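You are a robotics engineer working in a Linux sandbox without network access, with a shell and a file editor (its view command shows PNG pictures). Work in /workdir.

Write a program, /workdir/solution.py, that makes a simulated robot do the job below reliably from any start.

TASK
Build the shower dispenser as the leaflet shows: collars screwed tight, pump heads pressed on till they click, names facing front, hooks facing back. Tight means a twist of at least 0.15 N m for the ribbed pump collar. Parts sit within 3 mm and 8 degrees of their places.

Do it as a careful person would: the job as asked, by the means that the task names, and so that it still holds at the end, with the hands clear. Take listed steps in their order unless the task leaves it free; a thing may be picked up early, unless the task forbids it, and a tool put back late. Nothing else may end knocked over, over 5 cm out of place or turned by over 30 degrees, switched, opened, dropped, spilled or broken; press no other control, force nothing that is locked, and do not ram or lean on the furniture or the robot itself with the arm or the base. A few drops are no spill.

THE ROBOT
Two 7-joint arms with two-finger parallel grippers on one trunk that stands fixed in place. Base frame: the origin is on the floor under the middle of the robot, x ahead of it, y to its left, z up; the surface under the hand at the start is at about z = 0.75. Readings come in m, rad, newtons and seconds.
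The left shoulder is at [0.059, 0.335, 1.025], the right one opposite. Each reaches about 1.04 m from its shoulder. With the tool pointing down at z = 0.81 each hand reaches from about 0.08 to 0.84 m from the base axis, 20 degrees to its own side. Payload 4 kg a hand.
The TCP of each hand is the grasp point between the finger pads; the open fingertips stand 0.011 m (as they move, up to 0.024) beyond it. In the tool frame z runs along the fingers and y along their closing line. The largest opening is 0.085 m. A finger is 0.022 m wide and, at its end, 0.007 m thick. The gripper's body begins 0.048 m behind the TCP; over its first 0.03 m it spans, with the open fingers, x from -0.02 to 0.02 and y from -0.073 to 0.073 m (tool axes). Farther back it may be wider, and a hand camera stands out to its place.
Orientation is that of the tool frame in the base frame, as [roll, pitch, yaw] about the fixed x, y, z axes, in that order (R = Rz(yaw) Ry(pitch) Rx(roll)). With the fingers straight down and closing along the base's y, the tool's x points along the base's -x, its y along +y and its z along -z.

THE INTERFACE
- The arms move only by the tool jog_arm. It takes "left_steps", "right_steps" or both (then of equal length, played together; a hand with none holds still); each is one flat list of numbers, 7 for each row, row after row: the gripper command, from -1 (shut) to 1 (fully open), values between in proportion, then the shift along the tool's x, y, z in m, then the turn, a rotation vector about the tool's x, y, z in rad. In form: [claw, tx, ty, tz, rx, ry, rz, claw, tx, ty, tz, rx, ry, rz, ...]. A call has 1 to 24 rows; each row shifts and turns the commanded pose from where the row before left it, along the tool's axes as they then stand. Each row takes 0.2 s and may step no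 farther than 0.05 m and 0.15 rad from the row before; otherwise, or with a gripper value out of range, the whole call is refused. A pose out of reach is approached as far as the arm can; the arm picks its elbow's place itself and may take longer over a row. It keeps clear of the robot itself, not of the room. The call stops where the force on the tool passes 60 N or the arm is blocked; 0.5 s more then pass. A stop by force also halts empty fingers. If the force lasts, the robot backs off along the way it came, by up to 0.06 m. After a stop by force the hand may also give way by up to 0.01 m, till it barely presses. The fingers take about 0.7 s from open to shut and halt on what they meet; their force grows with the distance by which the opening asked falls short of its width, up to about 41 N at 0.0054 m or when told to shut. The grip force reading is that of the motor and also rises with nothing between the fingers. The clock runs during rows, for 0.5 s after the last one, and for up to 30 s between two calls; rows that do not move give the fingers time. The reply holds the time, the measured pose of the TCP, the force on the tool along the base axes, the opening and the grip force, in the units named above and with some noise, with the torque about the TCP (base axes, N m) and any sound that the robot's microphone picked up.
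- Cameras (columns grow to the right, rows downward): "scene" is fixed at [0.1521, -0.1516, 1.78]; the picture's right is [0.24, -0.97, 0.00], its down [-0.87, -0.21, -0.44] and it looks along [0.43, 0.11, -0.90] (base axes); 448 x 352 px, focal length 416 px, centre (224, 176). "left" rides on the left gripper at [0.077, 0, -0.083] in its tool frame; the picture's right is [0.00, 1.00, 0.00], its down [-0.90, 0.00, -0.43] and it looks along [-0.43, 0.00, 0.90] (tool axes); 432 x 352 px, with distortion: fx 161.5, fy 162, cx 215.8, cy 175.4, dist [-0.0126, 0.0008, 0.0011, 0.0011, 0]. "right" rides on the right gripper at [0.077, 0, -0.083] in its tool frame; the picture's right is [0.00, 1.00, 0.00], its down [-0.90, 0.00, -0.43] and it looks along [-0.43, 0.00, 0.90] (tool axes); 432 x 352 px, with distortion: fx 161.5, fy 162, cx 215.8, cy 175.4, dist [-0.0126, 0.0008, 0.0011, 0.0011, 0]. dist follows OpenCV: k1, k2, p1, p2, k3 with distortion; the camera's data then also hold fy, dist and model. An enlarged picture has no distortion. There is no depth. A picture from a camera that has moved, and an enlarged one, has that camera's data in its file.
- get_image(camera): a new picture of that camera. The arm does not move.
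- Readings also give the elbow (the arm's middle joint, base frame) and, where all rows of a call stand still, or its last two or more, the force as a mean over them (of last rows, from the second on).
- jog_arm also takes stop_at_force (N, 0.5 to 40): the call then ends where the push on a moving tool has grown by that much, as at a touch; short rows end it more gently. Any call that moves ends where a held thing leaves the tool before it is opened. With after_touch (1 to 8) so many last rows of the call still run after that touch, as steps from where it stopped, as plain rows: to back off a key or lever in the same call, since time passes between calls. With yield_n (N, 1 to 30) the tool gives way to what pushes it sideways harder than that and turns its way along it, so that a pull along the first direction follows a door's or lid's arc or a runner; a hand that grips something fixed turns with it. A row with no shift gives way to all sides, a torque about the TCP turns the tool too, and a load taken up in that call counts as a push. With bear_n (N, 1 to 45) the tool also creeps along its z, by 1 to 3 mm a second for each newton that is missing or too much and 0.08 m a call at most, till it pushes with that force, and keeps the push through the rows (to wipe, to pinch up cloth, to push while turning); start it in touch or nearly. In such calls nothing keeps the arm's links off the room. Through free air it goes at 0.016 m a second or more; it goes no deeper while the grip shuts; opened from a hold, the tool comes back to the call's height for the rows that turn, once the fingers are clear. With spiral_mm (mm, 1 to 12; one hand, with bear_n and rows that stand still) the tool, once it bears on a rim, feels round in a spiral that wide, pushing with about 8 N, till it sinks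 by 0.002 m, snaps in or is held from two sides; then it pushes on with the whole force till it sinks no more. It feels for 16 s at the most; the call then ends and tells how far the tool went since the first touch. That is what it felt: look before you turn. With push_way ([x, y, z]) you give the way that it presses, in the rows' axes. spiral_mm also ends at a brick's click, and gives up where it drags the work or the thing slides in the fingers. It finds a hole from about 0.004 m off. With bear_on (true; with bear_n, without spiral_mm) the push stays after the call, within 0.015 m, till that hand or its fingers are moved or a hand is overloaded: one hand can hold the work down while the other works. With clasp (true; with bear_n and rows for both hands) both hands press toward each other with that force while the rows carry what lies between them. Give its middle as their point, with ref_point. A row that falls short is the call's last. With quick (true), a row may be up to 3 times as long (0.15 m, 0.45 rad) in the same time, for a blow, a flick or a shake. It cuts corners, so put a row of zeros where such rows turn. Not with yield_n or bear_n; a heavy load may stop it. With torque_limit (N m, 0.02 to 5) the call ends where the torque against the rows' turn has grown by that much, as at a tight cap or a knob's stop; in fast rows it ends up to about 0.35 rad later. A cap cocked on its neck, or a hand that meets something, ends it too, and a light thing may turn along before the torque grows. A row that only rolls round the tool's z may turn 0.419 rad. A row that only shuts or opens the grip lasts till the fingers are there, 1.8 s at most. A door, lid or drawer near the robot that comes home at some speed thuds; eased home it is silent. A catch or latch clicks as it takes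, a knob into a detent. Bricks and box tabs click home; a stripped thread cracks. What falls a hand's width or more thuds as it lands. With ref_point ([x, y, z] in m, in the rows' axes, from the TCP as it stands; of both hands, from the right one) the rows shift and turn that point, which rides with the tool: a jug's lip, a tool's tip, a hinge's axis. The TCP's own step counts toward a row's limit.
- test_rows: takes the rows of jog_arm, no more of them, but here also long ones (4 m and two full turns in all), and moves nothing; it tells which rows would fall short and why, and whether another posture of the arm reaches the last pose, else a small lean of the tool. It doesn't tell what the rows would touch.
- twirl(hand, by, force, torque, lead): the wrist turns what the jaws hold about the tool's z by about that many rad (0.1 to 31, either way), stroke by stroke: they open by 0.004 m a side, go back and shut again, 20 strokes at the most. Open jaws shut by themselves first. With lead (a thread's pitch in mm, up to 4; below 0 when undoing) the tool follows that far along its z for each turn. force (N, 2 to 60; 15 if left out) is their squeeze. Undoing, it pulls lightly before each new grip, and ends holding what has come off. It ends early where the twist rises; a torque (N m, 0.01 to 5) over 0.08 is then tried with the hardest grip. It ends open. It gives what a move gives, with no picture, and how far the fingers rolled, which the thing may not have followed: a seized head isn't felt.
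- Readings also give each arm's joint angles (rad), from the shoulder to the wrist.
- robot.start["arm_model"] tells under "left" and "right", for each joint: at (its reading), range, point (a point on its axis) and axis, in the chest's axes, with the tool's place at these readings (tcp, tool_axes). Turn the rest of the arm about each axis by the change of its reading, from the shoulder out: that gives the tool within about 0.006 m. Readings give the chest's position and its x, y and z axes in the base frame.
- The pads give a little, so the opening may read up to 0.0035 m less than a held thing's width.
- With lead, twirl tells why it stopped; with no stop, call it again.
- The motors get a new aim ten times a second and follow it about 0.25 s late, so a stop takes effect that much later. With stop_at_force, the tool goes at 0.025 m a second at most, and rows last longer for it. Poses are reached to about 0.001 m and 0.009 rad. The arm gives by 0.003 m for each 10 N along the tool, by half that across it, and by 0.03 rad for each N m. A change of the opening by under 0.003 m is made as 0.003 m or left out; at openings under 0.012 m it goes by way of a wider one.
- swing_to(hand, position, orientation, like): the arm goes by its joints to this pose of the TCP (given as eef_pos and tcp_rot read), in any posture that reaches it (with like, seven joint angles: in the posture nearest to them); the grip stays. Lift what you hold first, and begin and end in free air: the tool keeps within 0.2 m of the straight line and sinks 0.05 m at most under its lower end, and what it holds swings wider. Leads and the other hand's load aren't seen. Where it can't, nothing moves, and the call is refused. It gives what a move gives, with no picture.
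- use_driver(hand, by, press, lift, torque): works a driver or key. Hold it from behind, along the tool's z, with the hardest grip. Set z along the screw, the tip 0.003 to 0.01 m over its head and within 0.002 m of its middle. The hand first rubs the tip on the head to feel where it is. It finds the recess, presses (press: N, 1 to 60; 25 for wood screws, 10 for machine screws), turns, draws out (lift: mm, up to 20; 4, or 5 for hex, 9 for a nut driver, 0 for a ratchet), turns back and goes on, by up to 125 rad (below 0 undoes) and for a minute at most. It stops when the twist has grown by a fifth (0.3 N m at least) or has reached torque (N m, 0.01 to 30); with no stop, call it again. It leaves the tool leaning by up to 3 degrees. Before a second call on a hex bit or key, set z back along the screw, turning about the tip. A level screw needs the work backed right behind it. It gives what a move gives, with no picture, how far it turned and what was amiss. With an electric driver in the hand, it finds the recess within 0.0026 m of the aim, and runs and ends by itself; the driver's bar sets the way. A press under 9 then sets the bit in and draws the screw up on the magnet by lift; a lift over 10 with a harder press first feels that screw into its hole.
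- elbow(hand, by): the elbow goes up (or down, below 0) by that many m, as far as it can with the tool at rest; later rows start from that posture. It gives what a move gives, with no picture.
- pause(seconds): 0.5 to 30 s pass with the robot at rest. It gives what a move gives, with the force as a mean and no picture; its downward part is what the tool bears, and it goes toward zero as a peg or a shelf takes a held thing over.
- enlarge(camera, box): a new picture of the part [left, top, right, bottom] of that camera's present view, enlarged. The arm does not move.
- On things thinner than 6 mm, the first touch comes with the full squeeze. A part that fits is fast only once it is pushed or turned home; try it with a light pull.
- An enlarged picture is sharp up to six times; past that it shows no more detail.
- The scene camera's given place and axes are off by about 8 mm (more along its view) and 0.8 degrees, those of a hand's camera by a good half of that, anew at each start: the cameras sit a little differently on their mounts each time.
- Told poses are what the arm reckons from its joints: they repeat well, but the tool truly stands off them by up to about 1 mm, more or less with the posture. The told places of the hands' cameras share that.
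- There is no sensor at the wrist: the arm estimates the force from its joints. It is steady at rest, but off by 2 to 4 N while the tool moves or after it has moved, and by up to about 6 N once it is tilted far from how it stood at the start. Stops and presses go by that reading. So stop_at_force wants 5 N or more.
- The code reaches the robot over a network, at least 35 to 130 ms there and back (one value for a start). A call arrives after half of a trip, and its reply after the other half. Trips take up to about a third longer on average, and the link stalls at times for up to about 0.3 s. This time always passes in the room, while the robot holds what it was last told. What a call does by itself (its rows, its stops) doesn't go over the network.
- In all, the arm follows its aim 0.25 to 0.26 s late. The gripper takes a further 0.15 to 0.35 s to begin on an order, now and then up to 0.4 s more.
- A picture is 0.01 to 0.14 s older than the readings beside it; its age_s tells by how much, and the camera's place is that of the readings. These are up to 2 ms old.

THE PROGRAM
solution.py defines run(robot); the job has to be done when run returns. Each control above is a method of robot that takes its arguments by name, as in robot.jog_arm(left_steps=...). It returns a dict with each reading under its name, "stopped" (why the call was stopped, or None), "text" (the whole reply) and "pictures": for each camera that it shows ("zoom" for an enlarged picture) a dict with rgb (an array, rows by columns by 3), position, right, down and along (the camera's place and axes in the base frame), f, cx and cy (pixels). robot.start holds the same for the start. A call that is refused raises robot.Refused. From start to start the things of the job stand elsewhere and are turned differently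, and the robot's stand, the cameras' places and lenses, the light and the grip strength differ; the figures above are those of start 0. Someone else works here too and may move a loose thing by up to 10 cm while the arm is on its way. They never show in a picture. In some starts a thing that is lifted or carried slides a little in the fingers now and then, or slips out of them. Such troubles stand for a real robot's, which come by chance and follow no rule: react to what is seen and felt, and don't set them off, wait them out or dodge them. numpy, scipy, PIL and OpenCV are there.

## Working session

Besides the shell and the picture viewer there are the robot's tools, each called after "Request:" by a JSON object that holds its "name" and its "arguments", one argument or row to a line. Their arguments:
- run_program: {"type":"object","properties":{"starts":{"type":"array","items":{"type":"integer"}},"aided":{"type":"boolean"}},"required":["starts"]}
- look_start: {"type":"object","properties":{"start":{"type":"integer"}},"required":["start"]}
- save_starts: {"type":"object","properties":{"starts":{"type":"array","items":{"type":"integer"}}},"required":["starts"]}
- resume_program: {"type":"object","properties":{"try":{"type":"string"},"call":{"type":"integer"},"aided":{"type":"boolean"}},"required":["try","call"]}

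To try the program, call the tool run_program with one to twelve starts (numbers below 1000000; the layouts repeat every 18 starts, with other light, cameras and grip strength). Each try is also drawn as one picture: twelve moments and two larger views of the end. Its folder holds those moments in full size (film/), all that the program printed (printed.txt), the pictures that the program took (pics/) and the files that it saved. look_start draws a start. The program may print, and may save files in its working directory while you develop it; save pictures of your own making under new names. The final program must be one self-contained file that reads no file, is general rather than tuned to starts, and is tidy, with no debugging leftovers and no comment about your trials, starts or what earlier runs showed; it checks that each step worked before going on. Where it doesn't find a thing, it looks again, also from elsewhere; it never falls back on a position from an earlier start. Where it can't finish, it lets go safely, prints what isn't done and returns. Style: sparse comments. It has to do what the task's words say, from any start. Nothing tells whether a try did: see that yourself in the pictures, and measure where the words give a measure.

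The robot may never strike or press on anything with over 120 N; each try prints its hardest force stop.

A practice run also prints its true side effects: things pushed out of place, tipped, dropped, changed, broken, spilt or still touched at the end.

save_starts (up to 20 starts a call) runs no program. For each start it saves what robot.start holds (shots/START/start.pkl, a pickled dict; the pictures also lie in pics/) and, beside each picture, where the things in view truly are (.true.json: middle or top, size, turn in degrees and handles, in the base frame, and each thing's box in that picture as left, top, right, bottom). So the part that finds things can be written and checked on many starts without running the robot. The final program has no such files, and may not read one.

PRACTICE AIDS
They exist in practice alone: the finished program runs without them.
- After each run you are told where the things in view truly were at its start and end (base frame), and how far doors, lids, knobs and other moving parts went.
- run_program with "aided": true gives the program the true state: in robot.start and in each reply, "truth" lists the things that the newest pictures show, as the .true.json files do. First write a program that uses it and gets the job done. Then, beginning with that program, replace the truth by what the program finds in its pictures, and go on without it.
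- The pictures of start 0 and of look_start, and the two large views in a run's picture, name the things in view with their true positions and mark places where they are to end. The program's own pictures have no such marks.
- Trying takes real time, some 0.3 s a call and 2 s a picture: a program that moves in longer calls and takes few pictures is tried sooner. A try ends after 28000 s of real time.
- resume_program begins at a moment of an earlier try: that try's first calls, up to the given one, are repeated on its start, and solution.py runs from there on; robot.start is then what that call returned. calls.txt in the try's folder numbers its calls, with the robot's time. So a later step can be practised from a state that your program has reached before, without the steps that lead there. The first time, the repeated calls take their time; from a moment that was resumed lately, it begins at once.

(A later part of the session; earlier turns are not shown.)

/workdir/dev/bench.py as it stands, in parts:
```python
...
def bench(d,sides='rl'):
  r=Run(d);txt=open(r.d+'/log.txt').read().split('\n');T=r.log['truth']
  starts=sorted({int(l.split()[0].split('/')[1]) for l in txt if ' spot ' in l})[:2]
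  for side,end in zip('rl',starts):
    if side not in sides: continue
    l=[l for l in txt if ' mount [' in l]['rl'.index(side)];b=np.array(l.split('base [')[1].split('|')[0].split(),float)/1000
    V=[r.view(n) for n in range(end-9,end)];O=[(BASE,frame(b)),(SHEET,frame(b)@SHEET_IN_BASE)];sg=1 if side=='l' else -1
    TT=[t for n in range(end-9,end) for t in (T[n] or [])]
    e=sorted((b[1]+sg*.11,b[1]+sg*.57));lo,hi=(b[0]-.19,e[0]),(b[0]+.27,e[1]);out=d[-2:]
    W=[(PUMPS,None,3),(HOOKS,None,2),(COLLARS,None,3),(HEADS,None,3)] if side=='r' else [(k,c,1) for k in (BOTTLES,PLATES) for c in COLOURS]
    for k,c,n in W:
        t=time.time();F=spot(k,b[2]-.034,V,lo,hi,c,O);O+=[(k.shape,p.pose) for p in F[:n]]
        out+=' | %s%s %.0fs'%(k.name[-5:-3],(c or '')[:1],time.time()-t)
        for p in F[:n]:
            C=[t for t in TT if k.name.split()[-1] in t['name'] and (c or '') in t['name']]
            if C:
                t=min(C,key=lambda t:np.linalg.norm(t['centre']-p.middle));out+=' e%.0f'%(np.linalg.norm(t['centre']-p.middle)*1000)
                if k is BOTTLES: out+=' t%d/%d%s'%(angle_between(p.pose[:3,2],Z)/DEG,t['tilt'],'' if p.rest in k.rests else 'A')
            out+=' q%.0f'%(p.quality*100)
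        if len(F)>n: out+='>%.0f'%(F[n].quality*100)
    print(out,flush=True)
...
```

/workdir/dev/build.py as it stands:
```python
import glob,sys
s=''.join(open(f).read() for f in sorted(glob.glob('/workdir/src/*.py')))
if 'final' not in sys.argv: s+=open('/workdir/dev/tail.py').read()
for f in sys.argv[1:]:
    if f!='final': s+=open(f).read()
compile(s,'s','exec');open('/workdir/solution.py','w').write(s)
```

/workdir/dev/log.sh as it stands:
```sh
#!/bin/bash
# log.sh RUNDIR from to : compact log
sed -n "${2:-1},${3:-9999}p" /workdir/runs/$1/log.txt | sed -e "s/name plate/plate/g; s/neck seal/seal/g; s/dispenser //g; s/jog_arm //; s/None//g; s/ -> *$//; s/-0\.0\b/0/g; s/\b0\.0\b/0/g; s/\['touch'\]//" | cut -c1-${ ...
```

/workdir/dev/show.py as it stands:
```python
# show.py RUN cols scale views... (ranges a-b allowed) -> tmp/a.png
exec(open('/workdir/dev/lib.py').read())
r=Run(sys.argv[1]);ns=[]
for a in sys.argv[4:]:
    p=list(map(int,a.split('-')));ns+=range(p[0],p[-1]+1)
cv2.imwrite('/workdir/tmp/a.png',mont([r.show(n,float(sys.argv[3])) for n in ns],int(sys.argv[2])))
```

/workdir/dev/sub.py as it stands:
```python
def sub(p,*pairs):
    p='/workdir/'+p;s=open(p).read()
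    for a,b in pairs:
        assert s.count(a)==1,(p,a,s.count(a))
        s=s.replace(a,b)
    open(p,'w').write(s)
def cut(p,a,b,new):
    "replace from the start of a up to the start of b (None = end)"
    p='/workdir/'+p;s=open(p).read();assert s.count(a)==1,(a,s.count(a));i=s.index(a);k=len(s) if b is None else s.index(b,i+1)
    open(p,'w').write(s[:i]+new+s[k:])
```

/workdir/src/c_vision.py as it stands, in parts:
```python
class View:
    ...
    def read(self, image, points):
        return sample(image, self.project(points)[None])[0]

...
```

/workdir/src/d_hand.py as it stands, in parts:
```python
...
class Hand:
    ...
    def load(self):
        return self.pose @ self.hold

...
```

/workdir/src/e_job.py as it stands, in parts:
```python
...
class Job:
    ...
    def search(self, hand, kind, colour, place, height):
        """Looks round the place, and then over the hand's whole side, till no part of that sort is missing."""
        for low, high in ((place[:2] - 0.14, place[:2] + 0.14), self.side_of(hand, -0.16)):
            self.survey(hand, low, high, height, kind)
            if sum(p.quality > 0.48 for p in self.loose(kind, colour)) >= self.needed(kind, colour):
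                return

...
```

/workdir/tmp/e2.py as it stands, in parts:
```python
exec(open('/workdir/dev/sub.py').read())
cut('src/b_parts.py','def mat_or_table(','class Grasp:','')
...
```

```bash
cd /workdir; for r in 38 41 42 50; do echo "== $r"; grep -n -B4 'left the tool' runs/016_start$r/log.txt | grep -E '\*put|left the tool' | cut -c1-260; done; grep -n -E 'spot' runs/016_start38/log.txt | sed -n 5,12p | cut -c1-220
```

```text
== 38
101-223/87  *put l green bottleNoneq0.57 [-0.8 0.8 62.0|-179.8 -0.6 -90.1] 0 t=504
102:224/87   > jog_arm  [607.2  35.6 932.9] w10.1 F [-0.7, 2.4, 0.2] ['heard: thud', 'stopped in row 8 (left hand): the held thing left the tool; the commanded pose is now the measured one']
== 41
94-178/63  *put l blue bottleNoneq0.59 [0.2 -0.1 61.7|-179.7 0.2 -179.8] -1 t=367
95:179/63   > jog_arm  [632.8 345.5 932.7] w0.0 F [0.4, 0.4, 0.7] ['heard: thud', 'stopped in row 8 (left hand): the held thing left the tool; the commanded pose is now the measured one']
104-190/65  *put l green bottleNoneq0.45 [-0.2 -0.4 62.6|-179.9 0.2 -179.8] 0 t=386
105:191/65   > jog_arm  [609.3 166.6 934. ] w32.8 F [-0.2, 1.4, -0.1] ['heard: thud', 'stopped in row 7 (left hand): the held thing left the tool; the commanded pose is now the measured one']
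412:912/311   > jog_arm  [ 596.6 -332.6  824.2] w43.2 F [-1.3, 0.0, 3.1] ['stopped in row 4 (right hand): the held thing left the tool; the commanded pose is now the measured one']
== 42
151:235/72   > jog_arm  [536.5 134.2 816.8] w0.0 F [1.0, 1.1, 0.0] ['stopped in row 5 (left hand): the held thing left the tool; the commanded pose is now the measured one']
== 50
93-161/55  *put l green bottleNoneq0.58 [0.4 1.5 62.4|179.7 -0.2 -89.9] 0 t=294
94:162/55   > jog_arm  [598.9 123.2 933.7] w35.2 F [0.9, 0.1, 0.0] ['heard: thud', 'stopped in row 9 (left hand): the held thing left the tool; the commanded pose is now the measured one']
374-730/238  *put r pump headNoneq0.68 [0.4 -0.0 28.8|180.0 0.1 179.6] 1 t=1469
375:731/238   > jog_arm  [536.3  -8.6 943.2] w0.0 F [0.9, 1.2, -0.2] ['heard: thud', 'stopped in row 16 (right hand): the held thing left the tool; the commanded pose is now the measured one']
12:76/33 spot 11.5s (orange bottle[443.3 108.8 761.9|-3.1 16.7 -178.7]q0.39 orange bottle[767.0 38.4 755.6|-1.0 15.4 167.5]q0.05)
13:76/33 spot 13.4s (green bottle[649.2 104.5 761.1|-0.5 -0.2 0.4]q0.61 green bottle[742.6 46.4 754.1|15.8 6.6 -100.5]q0.07)
14:76/33 spot 12.5s (blue bottle[428.5 352.8 758.9|11.5 10.0 139.7]q0.66)
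15:76/33 spot 3.1s (orange name plate[385.8 108.0 761.9|1.2 0.0 84.8]q0.24 orange name plate[403.9 128.8 761.7|0.1 -0.1 129.7]q0.14 orange name plate[738.4 59.6 762.0|-0.1 0.0 1.7]q0.06 orange name plate[454.4 104.8 762.
16:76/33 spot 2.8s (green name plate[454.3 264.7 762.5|-0.6 0.1 -0.1]q0.59 green name plate[675.9 110.7 762.2|0.8 0.1 11.2]q0.37 green name plate[733.4 39.4 762.1|0.2 -0.1 170.6]q0.03 green name plate[645.8 128.8 763.1|-
17:76/33 spot 2.7s (blue name plate[454.5 184.9 762.7|-0.2 -0.6 -0.0]q0.58 blue name plate[449.1 342.8 762.8|0.4 -0.3 142.8]q0.22 blue name plate[446.7 384.5 762.4|0.1 0.3 38.6]q0.16 blue name plate[417.4 361.3 762.1|-0.
18:76/33 spot 5.3s (neck seal[534.1 265.1 770.1|-0.0 0.0 -0.0]q0.75 neck seal[534.1 185.2 770.1|0.0 0.0 0.0]q0.72 neck seal[534.0 105.3 770.3|0.0 0.0 0.0]q0.68 neck seal[451.1 205.9 769.7|-0.0 0.0 -0.0]q0.20 neck seal[68
54:132/52  spot 11.8s (orange bottle[442.6 108.6 761.6|-2.8 15.7 -178.8]q0.38 orange bottle[770.8 40.9 754.9|3.2 17.7 175.3]q0.05)
```

```bash
cd /workdir; python3 - <<'EOF'
exec(open('/workdir/dev/sub.py').read())
sub('dev/bench.py',("p.rest in k.rests else","p.rest in [k.standing,*k.lying] else"))
EOF
export OMP_NUM_THREADS=1; python3 dev/bench.py l 016_start38 016_start54 016_start42; python3 dev/show.py 016_start38 3 1 24-29; python3 - <<'EOF'
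import json,glob
for f in glob.glob('/workdir/shots/2/pics/*scene*.true.json'):
    for t in json.load(open(f))['things']:
        if 'bottle' in t['name'] or 'plate' in t['name']: print(t['name'],t['centre'],t['yaw'],t['tilt'])
EOF
```

```text
38 | oto 8s e3 t0/0 q68>4 | otg 8s e2 t0/0 q61>2 | otb 14s e2 t15/16A q64>1 | plo 3s e1 q61>6 | plg 3s e1 q59>3 | plb 3s e1 q58>0
54 | oto 9s e2 t0/0 q67>4 | otg 16s e2 t0/0 q55>3 | otb 15s e2 t16/17A q60>12 | plo 4s e1 q58>10 | plg 3s e1 q61>4 | plb 3s e1 q61>0
42 | oto 9s e1 t89/90A q57>4 | otg 17s e2 t0/0 q57>2 | otb 9s e2 t0/0 q60 | plo 3s e1 q53>26 | plg 3s e1 q53>3 | plb 3s e1 q54>0
orange dispenser bottle [0.405, 0.117, 0.803] -133.0 0
orange name plate [0.455, 0.105, 0.78] -90.0 0
green dispenser bottle [0.65, 0.105, 0.803] -90.0 0
green name plate [0.455, 0.265, 0.78] -90.0 0
blue dispenser bottle [0.429, 0.364, 0.799] 139.0 16
blue name plate [0.455, 0.185, 0.78] -90.0 0
```

View /workdir/tmp/a.png

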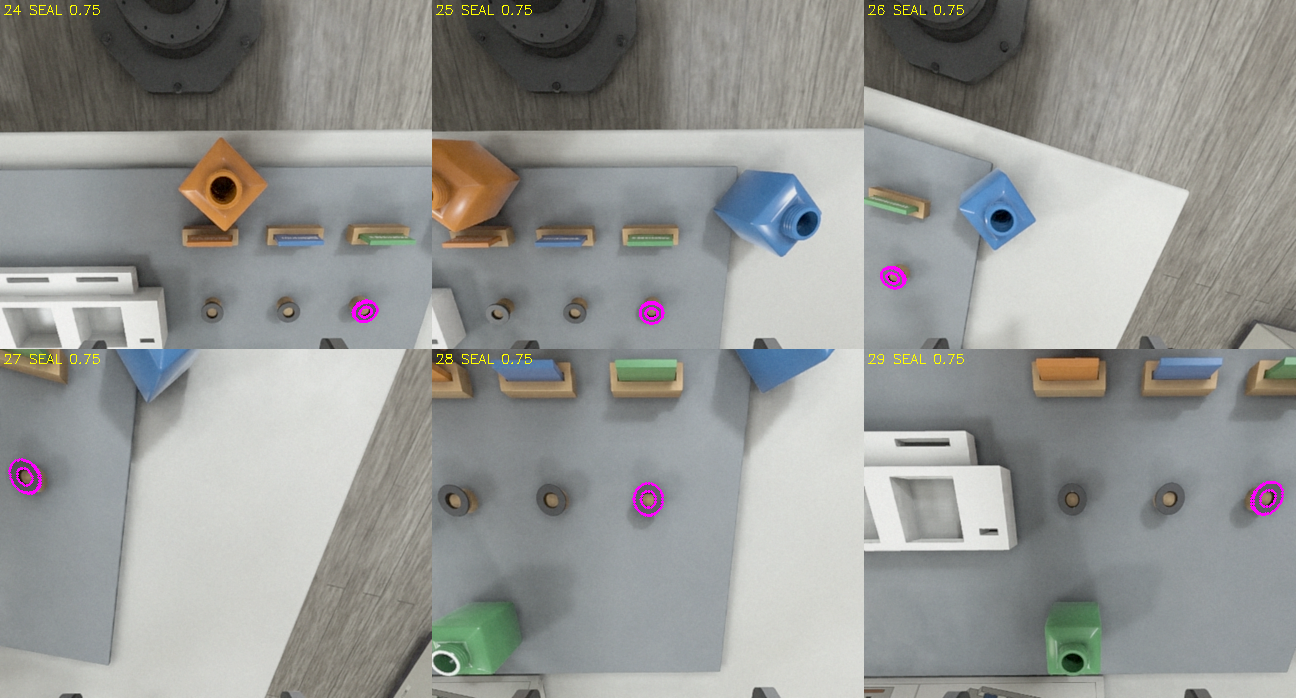

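```bash
cd /workdir; python3 dev/build.py; python3 -c "import solution"
```

```text
(no output)
```

Request:
{"name": "run_program", "arguments": {
  "starts": [38,41,50,39,43,44],
  "aided": true
}}

```text
start 38: the program ran to its end; ended at 2166 s after 1066 calls; force stops 0; side effects: none; picture: runs/017_start38/film.png
truly, at the start (base frame, m): orange dispenser bottle middle [0.405, 0.117, 0.803], turned -133.0 degrees; neck seal middle [0.535, 0.265, 0.775], turned -90.0 degrees; dispenser pump middle [0.44, -0.265, 0.814], turned -90.0 degrees; orange name plate middle [0.455, 0.105, 0.78], turned -90.0 degrees; green dispenser bottle middle [0.65, 0.105, 0.803], turned -90.0 degrees; neck seal middle [0.535, 0.185, 0.775], turned -90.0 degrees; dispenser pump middle [0.44, -0.345, 0.814], turned -90.0 degrees; green name plate middle [0.455, 0.265, 0.78], turned -90.0 degrees; blue dispenser bottle middle [0.429, 0.364, 0.799], turned 139.0 degrees; neck seal middle [0.535, 0.105, 0.775], turned -90.0 degrees; dispenser pump middle [0.44, -0.425, 0.814], turned -90.0 degrees; blue name plate middle [0.455, 0.185, 0.78], turned -90.0 degrees; hanging hook middle [0.679, -0.305, 0.814], turned -90.0 degrees; hanging hook middle [0.679, -0.385, 0.814], turned -90.0 degrees; ribbed pump collar middle [0.59, -0.265, 0.769], turned -90.0 degrees; pump head middle [0.507, -0.265, 0.77], turned -90.0 degrees
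truly, at the end (base frame, m): orange dispenser bottle middle [0.544, -0.005, 0.811], turned -90.0 degrees; neck seal middle [0.544, -0.005, 0.852], turned -109.0 degrees; orange name plate middle [0.496, -0.005, 0.784], turned -90.0 degrees; green dispenser bottle middle [0.544, -0.073, 0.811], turned -90.0 degrees; neck seal middle [0.544, -0.072, 0.852], turned -105.0 degrees; dispenser pump middle [0.544, -0.072, 0.837], turned -107.0 degrees; green name plate middle [0.497, -0.073, 0.784], turned -90.0 degrees; blue dispenser bottle middle [0.544, -0.141, 0.811], turned 178.0 degrees; neck seal middle [0.544, -0.141, 0.852], turned -100.0 degrees; dispenser pump middle [0.544, -0.141, 0.837], turned -87.0 degrees; blue name plate middle [0.497, -0.141, 0.784], turned -90.0 degrees; hanging hook middle [0.68, -0.304, 0.814], turned -90.0 degrees; hanging hook middle [0.68, -0.384, 0.814], turned -90.0 degrees; ribbed pump collar middle [0.544, -0.005, 0.853], turned 71.0 degrees; pump head middle [0.432, -0.034, 0.77], turned -17.0 degrees; ribbed pump collar middle [0.544, -0.073, 0.853], turned 61.0 degrees
Looking again, as the neck seal has slipped out.
Looking again, as the neck seal has slipped out.
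Looking again, as the neck seal has slipped out.
Looking again, as the neck seal has slipped out.
Looking again, as the neck seal has slipped out.
Looking again, as the neck seal has slipped out.
Looking again, as the collar has slipped out.
Looking again, as the pump head isn't in its seat.
Looking again, as the pump head isn't gripped.
Looking again, as the pump head isn't gripped.
Looking again, as no pump head is found.
Looking again, as no pump head is found.
Looking again, as no pump head is found.
Looking again, as no pump head is found.
Looking again, as no pump head is found.
Looking again, as no pump head is found.
Stopped, as a pump head can't be fitted. Not done: the right pump head, the left hook, the right hook
real 4509 cpu 807

start 41: the program ran to its end; ended at 653 s after 350 calls; force stops 0; side effects: none; picture: runs/017_start41/film.png
truly, at the start (base frame, m): orange dispenser bottle middle [0.696, 0.302, 0.803], turned 30.0 degrees; neck seal middle [0.535, 0.365, 0.775], turned -90.0 degrees; dispenser pump middle [0.44, -0.165, 0.814], turned -90.0 degrees; orange name plate middle [0.455, 0.205, 0.78], turned -90.0 degrees; green dispenser bottle middle [0.629, 0.209, 0.803], turned 165.0 degrees; neck seal middle [0.535, 0.285, 0.775], turned -90.0 degrees; dispenser pump middle [0.44, -0.245, 0.814], turned -90.0 degrees; green name plate middle [0.455, 0.365, 0.78], turned -90.0 degrees; blue dispenser bottle middle [0.65, 0.419, 0.803], turned -111.0 degrees; neck seal middle [0.535, 0.205, 0.775], turned -90.0 degrees; dispenser pump middle [0.44, -0.325, 0.814], turned -90.0 degrees; blue name plate middle [0.455, 0.285, 0.78], turned -90.0 degrees; hanging hook middle [0.679, -0.205, 0.814], turned -90.0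 degrees; hanging hook middle [0.679, -0.285, 0.814], turned -90.0 degrees; ribbed pump collar middle [0.59, -0.165, 0.769], turned -90.0 degrees; pump head middle [0.507, -0.165, 0.77], turned -90.0 degrees
truly, at the end (base frame, m): orange dispenser bottle middle [0.542, 0.093, 0.811], turned 0.0 degrees; neck seal middle [0.535, 0.365, 0.775], turned -90.0 degrees; dispenser pump middle [0.44, -0.165, 0.814], turned -90.0 degrees; orange name plate middle [0.495, 0.093, 0.784], turned -90.0 degrees; green dispenser bottle middle [0.542, 0.025, 0.811], turned 180.0 degrees; neck seal middle [0.534, 0.285, 0.775], turned -90.0 degrees; dispenser pump middle [0.44, -0.245, 0.814], turned -90.0 degrees; green name plate middle [0.495, 0.024, 0.784], turned -90.0 degrees; blue dispenser bottle middle [0.542, -0.043, 0.811], turned -90.0 degrees; neck seal middle [0.532, 0.227, 0.765], turned 80.0 degrees; dispenser pump middle [0.44, -0.325, 0.814], turned -90.0 degrees; blue name plate middle [0.495, -0.043, 0.784], turned -90.0 degrees; hanging hook middle [0.68, -0.205, 0.814], turned -90.0 degrees; hanging hook middle [0.68, -0.285, 0.814], turned -90.0 degrees; ribbed pump collar middle [0.59, -0.165, 0.769], turned -90.0 degrees; pump head middle [0.507, -0.165, 0.77], turned -90.0 degrees
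Looking again, as the neck seal has slipped out.
Looking again, as the neck seal has slipped out.
Looking again, as the neck seal isn't gripped.
Looking again, as the neck seal isn't gripped.
Looking again, as the neck seal has slipped out.
Looking again, as the neck seal has slipped out.
Stopped, as a neck seal can't be fitted. Not done: the right neck seal, the middle neck seal, the left neck seal, the left pump, the middle pump, the right pump, the left collar, the middle collar, the right collar, the left pump head, the middle pump head, the right pump head, the left hook, the right hook
real 1007 cpu 142

start 50: the program ran to its end; ended at 665 s after 327 calls; force stops 0; side effects: disp bottle2 on the floor; picture: runs/017_start50/film.png
truly, at the start (base frame, m): orange dispenser bottle middle [0.608, 0.417, 0.803], turned 114.0 degrees; neck seal middle [0.535, 0.365, 0.775], turned -90.0 degrees; dispenser pump middle [0.44, -0.165, 0.814], turned -90.0 degrees; orange name plate middle [0.455, 0.205, 0.78], turned -90.0 degrees; green dispenser bottle middle [0.65, 0.205, 0.803], turned -90.0 degrees; neck seal middle [0.535, 0.285, 0.775], turned -90.0 degrees; dispenser pump middle [0.44, -0.245, 0.814], turned -90.0 degrees; green name plate middle [0.455, 0.365, 0.78], turned -90.0 degrees; blue dispenser bottle middle [0.412, 0.395, 0.803], turned 93.0 degrees; neck seal middle [0.535, 0.205, 0.775], turned -90.0 degrees; dispenser pump middle [0.44, -0.325, 0.814], turned -90.0 degrees; blue name plate middle [0.455, 0.285, 0.78], turned -90.0 degrees; hanging hook middle [0.679, -0.205, 0.814], turned -90.0 degrees; hanging hook middle [0.679, -0.285, 0.814], turned -90.0 degrees; ribbed pump collar middle [0.59, -0.165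, 0.769], turned -90.0 degrees; pump head middle [0.507, -0.165, 0.77], turned -90.0 degrees
truly, at the end (base frame, m): orange dispenser bottle middle [0.608, 0.417, 0.803], turned 114.0 degrees; neck seal middle [0.535, 0.365, 0.775], turned -90.0 degrees; dispenser pump middle [0.44, -0.165, 0.814], turned -90.0 degrees; orange name plate middle [0.495, 0.092, 0.784], turned -90.0 degrees; green dispenser bottle middle [0.65, 0.205, 0.803], turned -90.0 degrees; neck seal middle [0.535, 0.285, 0.775], turned -90.0 degrees; dispenser pump middle [0.44, -0.245, 0.814], turned -90.0 degrees; green name plate middle [0.495, 0.024, 0.784], turned -90.0 degrees; blue dispenser bottle middle [0.079, 1.223, 0.023], turned 124.0 degrees; neck seal middle [0.535, 0.205, 0.775], turned -90.0 degrees; dispenser pump middle [0.44, -0.325, 0.814], turned -90.0 degrees; blue name plate middle [0.495, -0.044, 0.784], turned -90.0 degrees; hanging hook middle [0.68, -0.205, 0.814], turned -90.0 degrees; hanging hook middle [0.68, -0.285, 0.814], turned -90.0 degrees; ribbed pump collar middle [0.59, -0.165, 0.769], turned -90.0 degrees; pump head middle [0.507, -0.165, 0.77], turned -90.0 degrees
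Looking again, as the blue bottle has slipped out.
Looking again, as the blue bottle has slipped out.
Looking again, as no bottle is found.
Looking again, as no bottle is found.
Looking again, as no bottle is found.
Looking again, as no bottle is found.
Stopped, as a bottle can't be fitted. Not done: the right bottle, the middle bottle, the left bottle, the right neck seal, the middle neck seal, the left neck seal, the left pump, the middle pump, the right pump, the left collar, the middle collar, the right collar, the left pump head, the middle pump head, the right pump head, the left hook, the right hook
real 1124 cpu 347

start 39: the program ran to its end; ended at 1420 s after 708 calls; force stops 0; side effects: none; picture: runs/017_start39/film.png
truly, at the start (base frame, m): orange dispenser bottle middle [0.664, 0.327, 0.803], turned -131.0 degrees; neck seal middle [0.535, 0.365, 0.775], turned -90.0 degrees; dispenser pump middle [0.44, -0.165, 0.814], turned -90.0 degrees; orange name plate middle [0.455, 0.205, 0.78], turned -90.0 degrees; green dispenser bottle middle [0.4, 0.21, 0.803], turned 144.0 degrees; neck seal middle [0.535, 0.285, 0.775], turned -90.0 degrees; dispenser pump middle [0.44, -0.245, 0.814], turned -90.0 degrees; green name plate middle [0.455, 0.365, 0.78], turned -90.0 degrees; blue dispenser bottle middle [0.63, 0.441, 0.803], turned -85.0 degrees; neck seal middle [0.535, 0.205, 0.775], turned -90.0 degrees; dispenser pump middle [0.44, -0.325, 0.814], turned -90.0 degrees; blue name plate middle [0.455, 0.285, 0.78], turned -90.0 degrees; hanging hook middle [0.679, -0.205, 0.814], turned -90.0 degrees; hanging hook middle [0.679, -0.285, 0.814], turned -90.0 degrees; ribbed pump collar middle [0.59, -0.165, 0.769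], turned -90.0 degrees; pump head middle [0.507, -0.165, 0.77], turned -90.0 degrees
truly, at the end (base frame, m): orange dispenser bottle middle [0.544, 0.095, 0.811], turned -90.0 degrees; neck seal middle [0.544, 0.096, 0.852], turned -86.0 degrees; orange name plate middle [0.498, 0.096, 0.784], turned -90.0 degrees; green dispenser bottle middle [0.545, 0.027, 0.811], turned 180.0 degrees; neck seal middle [0.544, 0.027, 0.852], turned -84.0 degrees; dispenser pump middle [0.545, 0.028, 0.837], turned -85.0 degrees; green name plate middle [0.497, 0.027, 0.784], turned -90.0 degrees; blue dispenser bottle middle [0.545, -0.04, 0.811], turned -91.0 degrees; neck seal middle [0.545, -0.04, 0.852], turned -92.0 degrees; dispenser pump middle [0.545, -0.04, 0.837], turned -94.0 degrees; blue name plate middle [0.498, -0.041, 0.784], turned -90.0 degrees; hanging hook middle [0.574, 0.141, 0.821], turned -90.0 degrees; hanging hook middle [0.575, -0.085, 0.821], turned -90.0 degrees; ribbed pump collar middle [0.544, 0.095, 0.853], turned 117.0 degrees; pump head middle [0.532, 0.096, 0.89], turned -90.0 degrees; ribbed pump collar middle [0.545, 0.027, 0.853], turned 73.0 degrees
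Looking again, as the neck seal has slipped out.
Looking again, as the collar isn't where it was.
Looking again, as the hook isn't where it was.
Looking again, as the hook isn't where it was.
real 3159 cpu 390

start 43: the program ran to its end; ended at 1567 s after 821 calls; force stops 0; side effects: none; picture: runs/017_start43/film.png
truly, at the start (base frame, m): orange dispenser bottle middle [0.65, 0.235, 0.803], turned -90.0 degrees; neck seal middle [0.535, 0.315, 0.775], turned -90.0 degrees; dispenser pump middle [0.44, -0.215, 0.814], turned -90.0 degrees; orange name plate middle [0.455, 0.155, 0.78], turned -90.0 degrees; green dispenser bottle middle [0.65, 0.155, 0.803], turned -90.0 degrees; neck seal middle [0.535, 0.235, 0.775], turned -90.0 degrees; dispenser pump middle [0.44, -0.295, 0.814], turned -90.0 degrees; green name plate middle [0.455, 0.315, 0.78], turned -90.0 degrees; blue dispenser bottle middle [0.65, 0.391, 0.803], turned -76.0 degrees; neck seal middle [0.535, 0.155, 0.775], turned -90.0 degrees; dispenser pump middle [0.44, -0.375, 0.814], turned -90.0 degrees; blue name plate middle [0.455, 0.235, 0.78], turned -90.0 degrees; hanging hook middle [0.679, -0.255, 0.814], turned -90.0 degrees; hanging hook middle [0.679, -0.335, 0.814], turned -90.0 degrees; ribbed pump collar middle [0.59, -0.215, 0.769], turned -90.0 degrees; pump head middle [0.507, -0.215, 0.77], turned -90.0 degrees
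truly, at the end (base frame, m): orange dispenser bottle middle [0.544, 0.047, 0.811], turned -92.0 degrees; neck seal middle [0.543, 0.047, 0.852], turned -89.0 degrees; dispenser pump middle [0.544, 0.048, 0.837], turned -90.0 degrees; orange name plate middle [0.496, 0.048, 0.784], turned -91.0 degrees; green dispenser bottle middle [0.543, -0.022, 0.811], turned -91.0 degrees; neck seal middle [0.543, -0.021, 0.852], turned -94.0 degrees; dispenser pump middle [0.543, -0.021, 0.837], turned -97.0 degrees; green name plate middle [0.495, -0.02, 0.784], turned -91.0 degrees; blue dispenser bottle middle [0.541, -0.089, 0.811], turned -93.0 degrees; neck seal middle [0.541, -0.089, 0.852], turned -102.0 degrees; dispenser pump middle [0.541, -0.089, 0.837], turned -104.0 degrees; blue name plate middle [0.494, -0.088, 0.784], turned -91.0 degrees; hanging hook middle [0.681, -0.254, 0.814], turned -90.0 degrees; hanging hook middle [0.681, -0.334, 0.814], turned -90.0 degrees; ribbed pump collar middle [0.544, 0.047, 0.853], turned 69.0 degrees; pump head middle [0.531, 0.048, 0.89], turned -92.0 degrees
Looking again, as the neck seal has slipped out.
Looking again, as the pump head isn't where it was.
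Looking again, as the pump head isn't where it was.
Looking again, as the pump head isn't in its seat.
Looking again, as no pump head is found.
Looking again, as no pump head is found.
Stopped, as a pump head can't be fitted. Not done: the middle pump head, the right pump head, the left hook, the right hook
real 3618 cpu 418

start 44: the program ran to its end; ended at 1452 s after 770 calls; force stops 0; side effects: none; picture: runs/017_start44/film.png
truly, at the start (base frame, m): orange dispenser bottle middle [0.587, 0.16, 0.803], turned -81.0 degrees; neck seal middle [0.535, 0.215, 0.775], turned -90.0 degrees; dispenser pump middle [0.44, -0.315, 0.814], turned -90.0 degrees; orange name plate middle [0.455, 0.055, 0.78], turned -90.0 degrees; green dispenser bottle middle [0.65, 0.055, 0.803], turned -90.0 degrees; neck seal middle [0.535, 0.135, 0.775], turned -90.0 degrees; dispenser pump middle [0.44, -0.395, 0.814], turned -90.0 degrees; green name plate middle [0.455, 0.215, 0.78], turned -90.0 degrees; blue dispenser bottle middle [0.676, 0.359, 0.773], turned -173.0 degrees; neck seal middle [0.535, 0.055, 0.775], turned -90.0 degrees; dispenser pump middle [0.44, -0.475, 0.814], turned -90.0 degrees; blue name plate middle [0.455, 0.135, 0.78], turned -90.0 degrees; hanging hook middle [0.679, -0.355, 0.814], turned -90.0 degrees; hanging hook middle [0.679, -0.435, 0.814], turned -90.0 degrees; ribbed pump collar middle [0.59, -0.315, 0.769], turned -90.0 degrees; pump head middle [0.507, -0.315, 0.77], turned -90.0 degrees
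truly, at the end (base frame, m): orange dispenser bottle middle [0.547, -0.055, 0.811], turned -90.0 degrees; neck seal middle [0.546, -0.055, 0.852], turned -91.0 degrees; dispenser pump middle [0.546, -0.054, 0.837], turned -92.0 degrees; orange name plate middle [0.499, -0.054, 0.784], turned -90.0 degrees; green dispenser bottle middle [0.546, -0.123, 0.811], turned -91.0 degrees; neck seal middle [0.546, -0.123, 0.852], turned -83.0 degrees; green name plate middle [0.498, -0.123, 0.784], turned -90.0 degrees; blue dispenser bottle middle [0.545, -0.191, 0.811], turned -1.0 degrees; neck seal middle [0.545, -0.191, 0.852], turned -96.0 degrees; dispenser pump middle [0.545, -0.191, 0.837], turned -82.0 degrees; blue name plate middle [0.499, -0.191, 0.784], turned -90.0 degrees; hanging hook middle [0.576, -0.01, 0.821], turned -90.0 degrees; hanging hook middle [0.575, -0.237, 0.821], turned -90.0 degrees; ribbed pump collar middle [0.547, -0.055, 0.853], turned 79.0 degrees; pump head middle [0.534, -0.054, 0.89], turned -90.0 degrees; ribbed pump collar middle [0.546, -0.123, 0.853], turned 148.0 degrees
Looking again, as no name plate is found.
solution.py:1498: UserWarning: Gimbal lock detected. Setting third angle to zero since it is not possible to uniquely determine all angles.
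  if isinstance(x, (list, tuple)): return '(' + ' '.join(_f(v) for v in x[:5]) + ')'
Looking again, as the neck seal has slipped out.
Looking again, as the neck seal has slipped out.
Looking again, as the neck seal has slipped out.
Looking again, as the neck seal has slipped out.
Looking again, as the collar isn't gripped.
real 3071 cpu 264
```

```bash
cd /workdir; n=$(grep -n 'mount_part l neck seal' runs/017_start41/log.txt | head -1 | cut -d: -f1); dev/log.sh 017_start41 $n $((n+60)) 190
```

```text
187/63 *mount_part l seal -1 t=363
187/63  *pick l seal[535.3 205.3 770.0|0 0 0]q0.65 t=363
190/64   look_closely seal[535.9 205.3 770.1|0 0.1 0]q0.85
190/64      true-est seal [-0.9 -0.3 -0.1] yaw -90.0 tilt 0
195/64    !! look_in_hand the seal has slipped out w18.0 [536.3 205.4 815.7|-179.9 0.1 -180.0]
195/64   !! pick the seal has slipped out w18.0 [536.3 205.4 815.7|-179.9 0.1 -180.0]
196/64  *search l seal  [536.3 205.4 815.7] 0.2050 t=378
196/64   *survey l [396.3  65.4] [676.3 345.4] 0.2050 seal t=378
205/68    spot 2.4s (seal[535.6 285.6 769.8|0 0 0]q0.72 seal[535.0 205.6 769.7|0 0 0]q0.69 seal[538.7 285.8 750.0|0 0 0]q0.28 seal[456.9 342.3 770.0|0 0 0]q0.00 seal[499.9 123.4 770.2|0 0 0]
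205/68  *pick l seal[535.0 205.6 769.7|0 0 0]q0.69 t=390
208/69   look_closely seal[535.8 205.1 769.9|0 0.1 0]q0.85
208/69      true-est seal [-0.8 -0.2  0.1] yaw -90.0 tilt 0
214/69    !! look_in_hand the seal has slipped out w18.4 [535.3 205.1 814.8|-180.0 -0.1 179.9]
214/69   !! pick the seal has slipped out w18.4 [535.3 205.1 814.8|-180.0 -0.1 179.9]
215/69  *search l seal  [535.3 205.1 814.8] 0.2200 t=407
215/69   *survey l [395.3  65.1] [675.3 345.1] 0.2200 seal t=407
224/73    spot 2.2s (seal[535.6 285.5 770.2|0 0 0]q0.72 seal[532.5 227.7 751.4|0 0 0]q0.61 seal[534.4 205.5 770.5|0 0 0]q0.35 seal[534.8 287.5 750.8|0 0 0]q0.31 seal[526.9 222.5 769.9|0 0 0]
224/73  *pick l seal[532.5 227.7 751.4|0 0 0]q0.61 t=420
227/74   look_closely seal[531.8 227.8 751.7|0 0 0]q0.43
227/74      true-est seal [ 0.2 -0.8  8.3] yaw 80.0 tilt 180
229/74   > 6 [531.4 227.6 783.1] w34.9 F [0.1, 2.4, 0.6] 
231/74   !! pick the seal isn't gripped w34.9 [531.5 227.8 805.7|180.0 0 -90.1]
232/74  *search l seal  [531.5 227.8 805.7] 0.2350 t=436
232/74   *survey l [391.5  87.8] [671.5 367.8] 0.2350 seal t=436
241/78    spot 2.2s (seal[535.6 285.5 770.2|0 0 0]q0.70 seal[532.4 227.7 751.3|0 0 0]q0.60 seal[541.6 368.5 750.2|0 0 0]q0.36 seal[534.0 206.0 770.7|0 0 0]q0.35 seal[533.9 224.8 769.9|0 0 0]
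241/78  *pick l seal[532.4 227.7 751.3|0 0 0]q0.50 t=451
244/79   look_closely seal[531.9 228.0 751.6|0 0 0]q0.43
244/79      true-est seal [ 0.1 -1.   8.4] yaw 80.0 tilt 180
246/79   > 6 [532.1 228.3 783.2] w34.6 F [-0.2, 1.5, 0.3] 
248/79   !! pick the seal isn't gripped w34.6 [531.9 228.1 805.6|180.0 0 -90.0]
249/79  *search l seal  [531.9 228.1 805.6] 0.2500 t=467
249/79   *survey l [391.9  88.1] [671.9 368.1] 0.2500 seal t=467
258/83    spot 2.3s (seal[535.6 285.4 769.8|0 0 0]q0.71 seal[532.5 227.6 751.4|0 0 0]q0.63 seal[535.6 369.1 750.2|0 0 0]q0.43 seal[533.9 205.9 770.6|0 0 0]q0.34 seal[533.5 285.9 750.3|0 0 0]
258/83   *survey l [ 352.7 -135.5] [812.7 594.5] 0.2500 seal t=482
288/98    spot 15.3s (seal[535.2 285.3 769.9|0 0 0]q0.67 seal[534.8 365.3 770.2|0 0 0]q0.65 seal[532.3 227.7 750.9|0 0 0]q0.53 seal[760.2 -133.0 770.1|0 0 0]q0.00 seal[757.7 -28.0 770.1|0 0 
288/98  *pick l seal[535.2 285.3 769.9|0 0 0]q0.67 t=526
291/99   look_closely seal[536.0 285.4 770.0|0 0.1 0]q0.85
291/99      true-est seal [-1.  -0.4 -0. ] yaw -90.0 tilt 0
297/99    !! look_in_hand the seal has slipped out w17.6 [535.5 285.7 815.8|-179.9 -0.2 -179.7]
297/99   !! pick the seal has slipped out w17.6 [535.5 285.7 815.8|-179.9 -0.2 -179.7]
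298/99  *search l seal  [535.5 285.7 815.8] 0.2650 t=557
298/99   *survey l [395.5 145.7] [675.5 425.7] 0.2650 seal t=557
307/103    spot 1.9s (seal[534.4 285.6 770.0|0 0 0]q0.68 seal[535.1 365.4 769.9|0 0 0]q0.68 seal[531.9 227.8 750.9|0 0 0]q0.60 seal[533.6 206.6 770.8|0 0 0]q0.32 seal[527.7 226.2 769.6|0 0 0
307/103   *survey l [ 352.7 -135.5] [812.7 594.5] 0.2650 seal t=570
339/118    spot 16.0s (seal[534.3 285.5 770.1|0 0 0]q0.67 seal[534.7 365.5 770.1|0 0 0]q0.67 seal[532.0 227.9 751.0|0 0 0]q0.55 seal[533.2 204.6 770.1|0 0 0]q0.31 seal[535.6 367.0 751.0|0 0 
339/118  *pick l seal[534.3 285.5 770.1|0 0 0]q0.67 t=617
342/119   look_closely seal[535.3 285.3 770.2|0 0.1 0]q0.85
342/119      true-est seal [-1.3 -0.3 -0.2] yaw -90.0 tilt 0
347/119    !! look_in_hand the seal has slipped out w18.0 [535.5 285.1 815.8|-180.0 0.1 179.8]
347/119   !! pick the seal has slipped out w18.0 [535.5 285.1 815.8|-180.0 0.1 179.8]
347/119  !! mount_part a seal can't be fitted w18.0 [535.5 285.1 815.8|-180.0 0.1 179.8]
```

```bash
cd /workdir; for r in 38 39 43 44; do echo "== $r"; grep -E "!! .*neck seal|LIH neck seal|left the tool" runs/017_start$r/log.txt | grep -v '!! put\|!! aim' | sed -E 's/ +/ /g; s/neck seal/seal/' | cut -c1-130; done
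```

```text
== 38
198/64 !! look_in_hand the seal has slipped out w18.5 [534.5 105.1 815.4|-179.9 0.0 -180.0]
198/64 !! pick the seal has slipped out w18.5 [534.5 105.1 815.4|-179.9 0.0 -180.0]
216/69 !! look_in_hand the seal has slipped out w18.5 [534.5 104.5 815.8|-180.0 0.0 179.9]
216/69 !! pick the seal has slipped out w18.5 [534.5 104.5 815.8|-180.0 0.0 179.9]
235/75 LIH seal q0.88 [0.6 -0.1 28.0|-180.0 -0.0 179.9] w22.1
238/77 LIH seal q0.80 [0.5 -0.5 28.1|-180.0 -0.0 179.9] w22.1
260/80 LIH seal q0.89 [-0.1 -0.2 28.1|179.8 -0.1 179.9] w22.1
264/82 LIH seal q0.82 [-0.3 -0.5 28.1|179.8 -0.1 179.9] w22.1
287/84 !! look_in_hand the seal has slipped out w18.1 [534.5 265.9 815.9|179.9 -0.2 -180.0]
287/84 !! pick the seal has slipped out w18.1 [534.5 265.9 815.9|179.9 -0.2 -180.0]
304/89 !! look_in_hand the seal has slipped out w17.6 [533.3 265.0 816.1|180.0 -0.2 179.9]
304/89 !! pick the seal has slipped out w17.6 [533.3 265.0 816.1|180.0 -0.2 179.9]
322/94 > jog_arm [534.1 265.3 816.7] w15.5 F [-0.5, 0.4, 0.0] ['stopped in row 4 (left hand): the held thing left the tool; the co
322/94 !! pick the seal has slipped out w15.5 [534.1 265.3 816.7|180.0 0.3 -179.6]
339/99 !! look_in_hand the seal has slipped out w17.6 [532.3 264.5 815.8|-179.9 -0.1 -179.8]
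339/99 !! pick the seal has slipped out w17.6 [532.3 264.5 815.8|-179.9 -0.1 -179.8]
359/105 LIH seal q0.84 [-0.4 -0.3 27.2|180.0 -0.1 179.5] w23.9
365/107 LIH seal q0.83 [-0.6 -0.2 27.1|180.0 -0.1 179.5] w23.9
369/108 LIH seal q0.83 [-0.7 -0.5 27.2|180.0 -0.1 179.5] w23.9
511/130 > jog_arm [ 590.1 -344.3 913.7] w0.0 F [-0.3, 2.0, -2.3] ['stopped in row 6 (right hand): the held thing left the tool; th
== 39
196/64 !! look_in_hand the seal has slipped out w18.0 [535.0 205.3 814.7|-179.8 -0.3 -180.0]
196/64 !! pick the seal has slipped out w18.0 [535.0 205.3 814.7|-179.8 -0.3 -180.0]
215/70 LIH seal q0.84 [-0.2 -0.3 27.8|179.9 -0.2 -180.0] w22.0
219/72 LIH seal q0.82 [-0.4 -0.2 27.9|179.9 -0.2 -180.0] w22.0
239/75 LIH seal q0.86 [-0.3 -0.1 27.7|-179.9 -0.2 -179.9] w22.0
243/77 LIH seal q0.84 [-0.5 0.1 27.8|-179.9 -0.2 -179.9] w22.0
264/80 LIH seal q0.87 [-0.0 -0.1 27.4|-179.9 -0.2 -179.8] w22.0
268/82 LIH seal q0.85 [0.2 -0.0 27.8|-180.0 -0.3 -179.8] w22.0
== 43
208/66 LIH seal q0.85 [-0.5 0.5 27.5|180.0 0.0 -179.7] w21.9
212/68 LIH seal q0.82 [-0.5 0.3 27.6|180.0 -0.0 -179.7] w21.9
233/70 !! look_in_hand the seal has slipped out w18.0 [534.1 236.4 815.0|-179.7 0.1 -179.7]
233/70 !! pick the seal has slipped out w18.0 [534.1 236.4 815.0|-179.7 0.1 -179.7]
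251/76 LIH seal q0.86 [-0.3 0.1 28.1|179.9 0.1 -179.8] w21.9
255/78 LIH seal q0.79 [-0.4 0.3 28.3|179.9 0.1 -179.8] w21.9
277/81 LIH seal q0.79 [-0.2 0.3 28.5|179.8 -0.2 179.7] w22.4
281/83 LIH seal q0.81 [-0.6 -0.0 28.5|179.8 -0.2 179.7] w22.4
285/84 LIH seal q0.80 [-0.5 0.3 28.8|179.8 -0.2 179.7] w22.4
== 44
257/86 !! look_in_hand the seal has slipped out w18.0 [536.5 55.4 815.4|-179.9 0.1 180.0]
257/86 !! pick the seal has slipped out w18.0 [536.5 55.4 815.4|-179.9 0.1 180.0]
275/92 LIH seal q0.87 [-0.3 -0.3 27.5|180.0 0.2 -180.0] w22.0
278/94 LIH seal q0.79 [-0.4 0.3 27.6|180.0 0.2 -180.0] w22.0
298/96 !! look_in_hand the seal has slipped out w18.0 [536.0 135.2 815.6|179.8 -0.1 -179.9]
298/96 !! pick the seal has slipped out w18.0 [536.0 135.2 815.6|179.8 -0.1 -179.9]
316/101 !! look_in_hand the seal has slipped out w17.6 [535.6 135.2 815.5|-179.9 -0.1 -179.9]
316/101 !! pick the seal has slipped out w17.6 [535.6 135.2 815.5|-179.9 -0.1 -179.9]
333/106 !! look_in_hand the seal has slipped out w18.0 [534.7 135.4 816.0|-179.9 -0.1 -179.9]
333/106 !! pick the seal has slipped out w18.0 [534.7 135.4 816.0|-179.9 -0.1 -179.9]
352/112 LIH seal q0.89 [0.1 -0.0 27.7|-179.9 0.1 179.9] w22.0
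356/114 LIH seal q0.83 [0.2 0.2 28.0|-179.9 0.1 179.9] w22.0
378/117 LIH seal q0.87 [-0.8 -0.0 27.7|179.9 -0.0 180.0] w22.0
382/119 LIH seal q0.85 [-0.6 0.0 28.0|179.9 -0.1 180.0] w22.0
```

```bash
cd /workdir; cat > tmp/c.py <<'EOF'
import pickle,sys,numpy as np,re,glob
np.set_printoptions(precision=1,suppress=True,linewidth=200)
for d in sys.argv[1:]:
    L=pickle.load(open(f'/workdir/runs/{d}/log.pkl','rb'));C=L['calls'];out=[]
    txt=open(f'/workdir/runs/{d}/log.txt').read().split('\n')
    for i,l in enumerate(txt):
        if 'look_closely' in l and 'neck seal' in l and '!!' not in l:
            n=int(l.split('/')[0]);err=re.search(r'\[.*\]',txt[i+1]).group(0)
            seq=[c for c in C[n:n+7]];s=''
            k=next((k for k,c in enumerate(seq) if c.get('left_opening') and c['left_opening']<.03),None)
            if k is None: continue
            c=seq[k];p=np.array(c['left_eef_pos'])*1000;p0=np.array(seq[k-1]['left_eef_pos'])*1000
            print(d[-2:],n,'pre',p0,'grip',p,'w%.1f f%.1f'%(c['left_opening']*1000,c['left_grip_force']),np.array(c['left_contact_force']),'next w%.1f f%.1f'%((seq[k+1]['left_opening'] or 0)*1000,seq[k+1]['left_grip_force'] or 0),err)
EOF
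python3 tmp/c.py 017_start38 017_start44 017_start43 016_start49 016_start40 016_start54 016_start45
```

```text
38 193 pre [534.9 105.6 797.5] grip [534.9 105.3 797.5] w18.5 f0.9 [ 0.1 -0.3 -0.4] next w18.5 f0.1 [ 0.8 -0.1 -0.4]
38 211 pre [534.3 105.  797.9] grip [534.2 105.1 797.9] w18.9 f0.3 [-1.2  1.   2. ] next w18.5 f0.1 [ 1.  -0.3 -0.4]
38 229 pre [535.1 105.8 797.7] grip [534.9 105.6 797.8] w19.5 f3.7 [-1.6  0.   1.7] next w22.1 f14.0 [ 0.7  0.2 -0.1]
38 254 pre [533.9 184.6 798. ] grip [534.1 185.1 798.1] w18.5 f2.1 [-0.1  0.5  1.3] next w22.1 f14.0 [ 0.7  0.1 -0.2]
38 282 pre [534.1 265.3 798.3] grip [534.2 264.9 798.4] w18.9 f1.5 [-1.2  0.6  0.1] next w18.1 f0.0 [ 0.9  0.1 -0.2]
38 300 pre [533.7 264.8 797.7] grip [533.8 265.1 798. ] w18.5 f2.9 [-1.9  2.5  0.2] next w17.6 f0.1 [ 0.2  0.1 -0.4]
38 317 pre [533.8 265.4 797.8] grip [533.8 265.1 797.7] w18.5 f8.0 [-0.2 -0.1  1.4] next w15.5 f0.0 [ 0.7 -0.  -0.3]
38 335 pre [531.9 264.6 797.4] grip [532.1 265.4 797.2] w18.9 f4.0 [0.  1.6 1.3] next w17.6 f0.0 [-0.   0.1 -0.2]
38 352 pre [532.  264.9 796.9] grip [531.9 264.4 797.2] w23.1 f23.6 [-0.6  0.2  0.9] next w23.9 f22.2 [ 0.8 -0.1 -0.2]
44 252 pre [535.8  55.2 797.2] grip [535.8  54.9 797.2] w18.4 f1.8 [ 2.8 -1.2 -0.1] next w18.0 f0.1 [-0.9  0.1 -0.2]
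44 270 pre [535.2  55.4 797.3] grip [535.2  55.1 797.6] w18.4 f2.5 [ 1.4 -1.6  0.1] next w22.0 f17.2 [-0.4 -0.1 -0.1]
44 294 pre [535.8 134.9 797.6] grip [535.8 134.9 797.6] w18.4 f1.5 [2.1 0.1 0.1] next w18.0 f0.0 [-0.9  0.  -0.1]
44 311 pre [534.8 135.3 798.2] grip [534.8 135.1 798.1] w18.4 f2.2 [ 0.7 -0.7 -1. ] next w17.6 f0.1 [-0.4 -0.4 -0.1]
44 329 pre [534.8 135.1 797.8] grip [534.9 135.1 798.2] w18.4 f1.5 [ 2.5 -1.4  0.4] next w18.0 f0.0 [-1.1  0.1 -0.2]
44 346 pre [535.7 135.5 797.8] grip [535.7 135.3 798. ] w19.6 f4.0 [ 1.8 -0.3  0.2] next w22.0 f16.9 [-1.2 -0.1 -0.1]
44 372 pre [535.2 215.3 797.9] grip [535.2 215.4 797.9] w21.2 f11.7 [ 1.3 -0.7  0.4] next w22.0 f17.2 [-0.7  0.   0. ]
43 202 pre [534.  156.8 797.3] grip [533.9 156.5 797.3] w19.6 f3.1 [-1.3 -1.8  0.1] next w21.9 f25.2 [ 0.6 -1.5  0.1]
43 228 pre [534.3 236.5 797. ] grip [534.3 236.  797.2] w18.4 f1.7 [-0.4 -2.5  0.5] next w18.0 f0.2 [ 1.2 -1.4  0.1]
43 246 pre [533.1 236.1 798. ] grip [533.1 236.3 798.3] w18.9 f3.6 [-0.5 -1.2  1.1] next w21.9 f30.0 [ 0.9 -1.2 -0. ]
43 271 pre [533.  316.5 797.9] grip [533.  316.1 797.8] w18.4 f9.6 [-0.5 -1.3 -0.8] next w22.4 f26.3 [ 1.3 -1.3  0.1]
49 202 pre [534.9 204.4 797.6] grip [534.9 204.9 797.7] w21.6 f45.9 [ 1.9 -1.4  0.6] next w22.0 f45.8 [ 0.7  0.4 -0.2]
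49 227 pre [534.9 284.5 798. ] grip [535.  284.8 798.1] w15.6 f46.8 [1.7 0.7 0.4] next w34.0 f0.0 [ 0.4  0.2 -0.2]
49 255 pre [534.9 284.8 798.1] grip [534.8 284.7 798.1] w16.0 f46.5 [ 1.3 -2.3  2.6] next w34.0 f0.0 [ 0.8  0.4 -0.2]
49 283 pre [534.7 284.7 797. ] grip [534.8 284.7 797.2] w21.2 f46.4 [ 0.9 -2.7  2.6] next w24.0 f46.4 [ 0.9  0.2 -0.2]
49 307 pre [535.  365.1 797.6] grip [535.  365.1 797.6] w21.6 f45.6 [ 1.1 -0.5  2.6] next w22.0 f46.0 [ 1.   0.3 -0.1]
40 287 pre [534.9 204.9 797.6] grip [534.8 205.  797.4] w18.0 f52.3 [0.5 1.4 1.3] next w33.9 f0.0 [ 0.3 -0.2 -0.1]
40 319 pre [535.6 205.1 797.7] grip [535.6 205.1 797.7] w23.2 f51.2 [-0.3  0.2  0.1] next w23.5 f50.6 [ 0.4 -0.1 -0.2]
40 340 pre [535.2 285.6 797.6] grip [534.4 285.1 798.1] w16.5 f38.4 [-1.7 -0.9 13. ] next w34.5 f0.1 [ 0.6  0.  -0.3]
40 368 pre [534.3 284.8 797.1] grip [534.3 285.  797.3] w23.2 f50.9 [-0.2  0.1  0.3] next w24.1 f50.8 [ 0.6 -0.3 -0.3]
40 391 pre [534.9 365.3 798.1] grip [534.8 364.9 796.9] w20.0 f51.4 [-0.7  0.1  2.1] next w23.5 f50.8 [ 0.8 -0.1 -0.2]
54 189 pre [534.7  55.4 798.2] grip [534.8  55.8 798.3] w18.8 f37.7 [0.1 0.9 0.7] next w22.0 f36.2 [ 0.4 -0.8 -0.1]
54 211 pre [535.1 135.9 797.5] grip [535.  136.  797.4] w20.0 f38.2 [-0.4 -1.1  0.8] next w22.4 f36.7 [ 0.2 -0.7 -0.1]
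54 232 pre [534.1 215.4 797.1] grip [534.5 215.9 797.4] w18.4 f37.2 [1.1 1.5 0.9] next w34.4 f0.1 [ 0.7 -0.5  0.1]
54 259 pre [534.  215.3 797. ] grip [534.1 215.3 797.4] w20.8 f37.5 [-0.3 -0.8  2. ] next w24.0 f36.5 [ 0.9 -0.6  0. ]
45 191 pre [534.2 155.  797.2] grip [533.9 154.9 797.4] w16.8 f46.2 [-0.5 -0.1  1.5] next w34.5 f0.1 [ 0.8  0.3 -0.2]
45 218 pre [533.7 154.9 797.4] grip [533.8 155.  797.3] w23.2 f46.0 [-0.2  0.   1.8] next w23.5 f45.4 [ 1.1  0.3 -0.4]
45 243 pre [533.5 234.8 797.6] grip [533.5 235.  797.6] w22.0 f46.4 [-0.3 -0.3  3.1] next w22.3 f45.6 [ 1.3  0.4 -0.3]
45 264 pre [534.2 314.2 797.2] grip [534.1 314.9 797.2] w21.5 f45.6 [-1.1 -1.6  2.6] next w22.0 f46.3 [ 0.8  0.2 -0.3]
```

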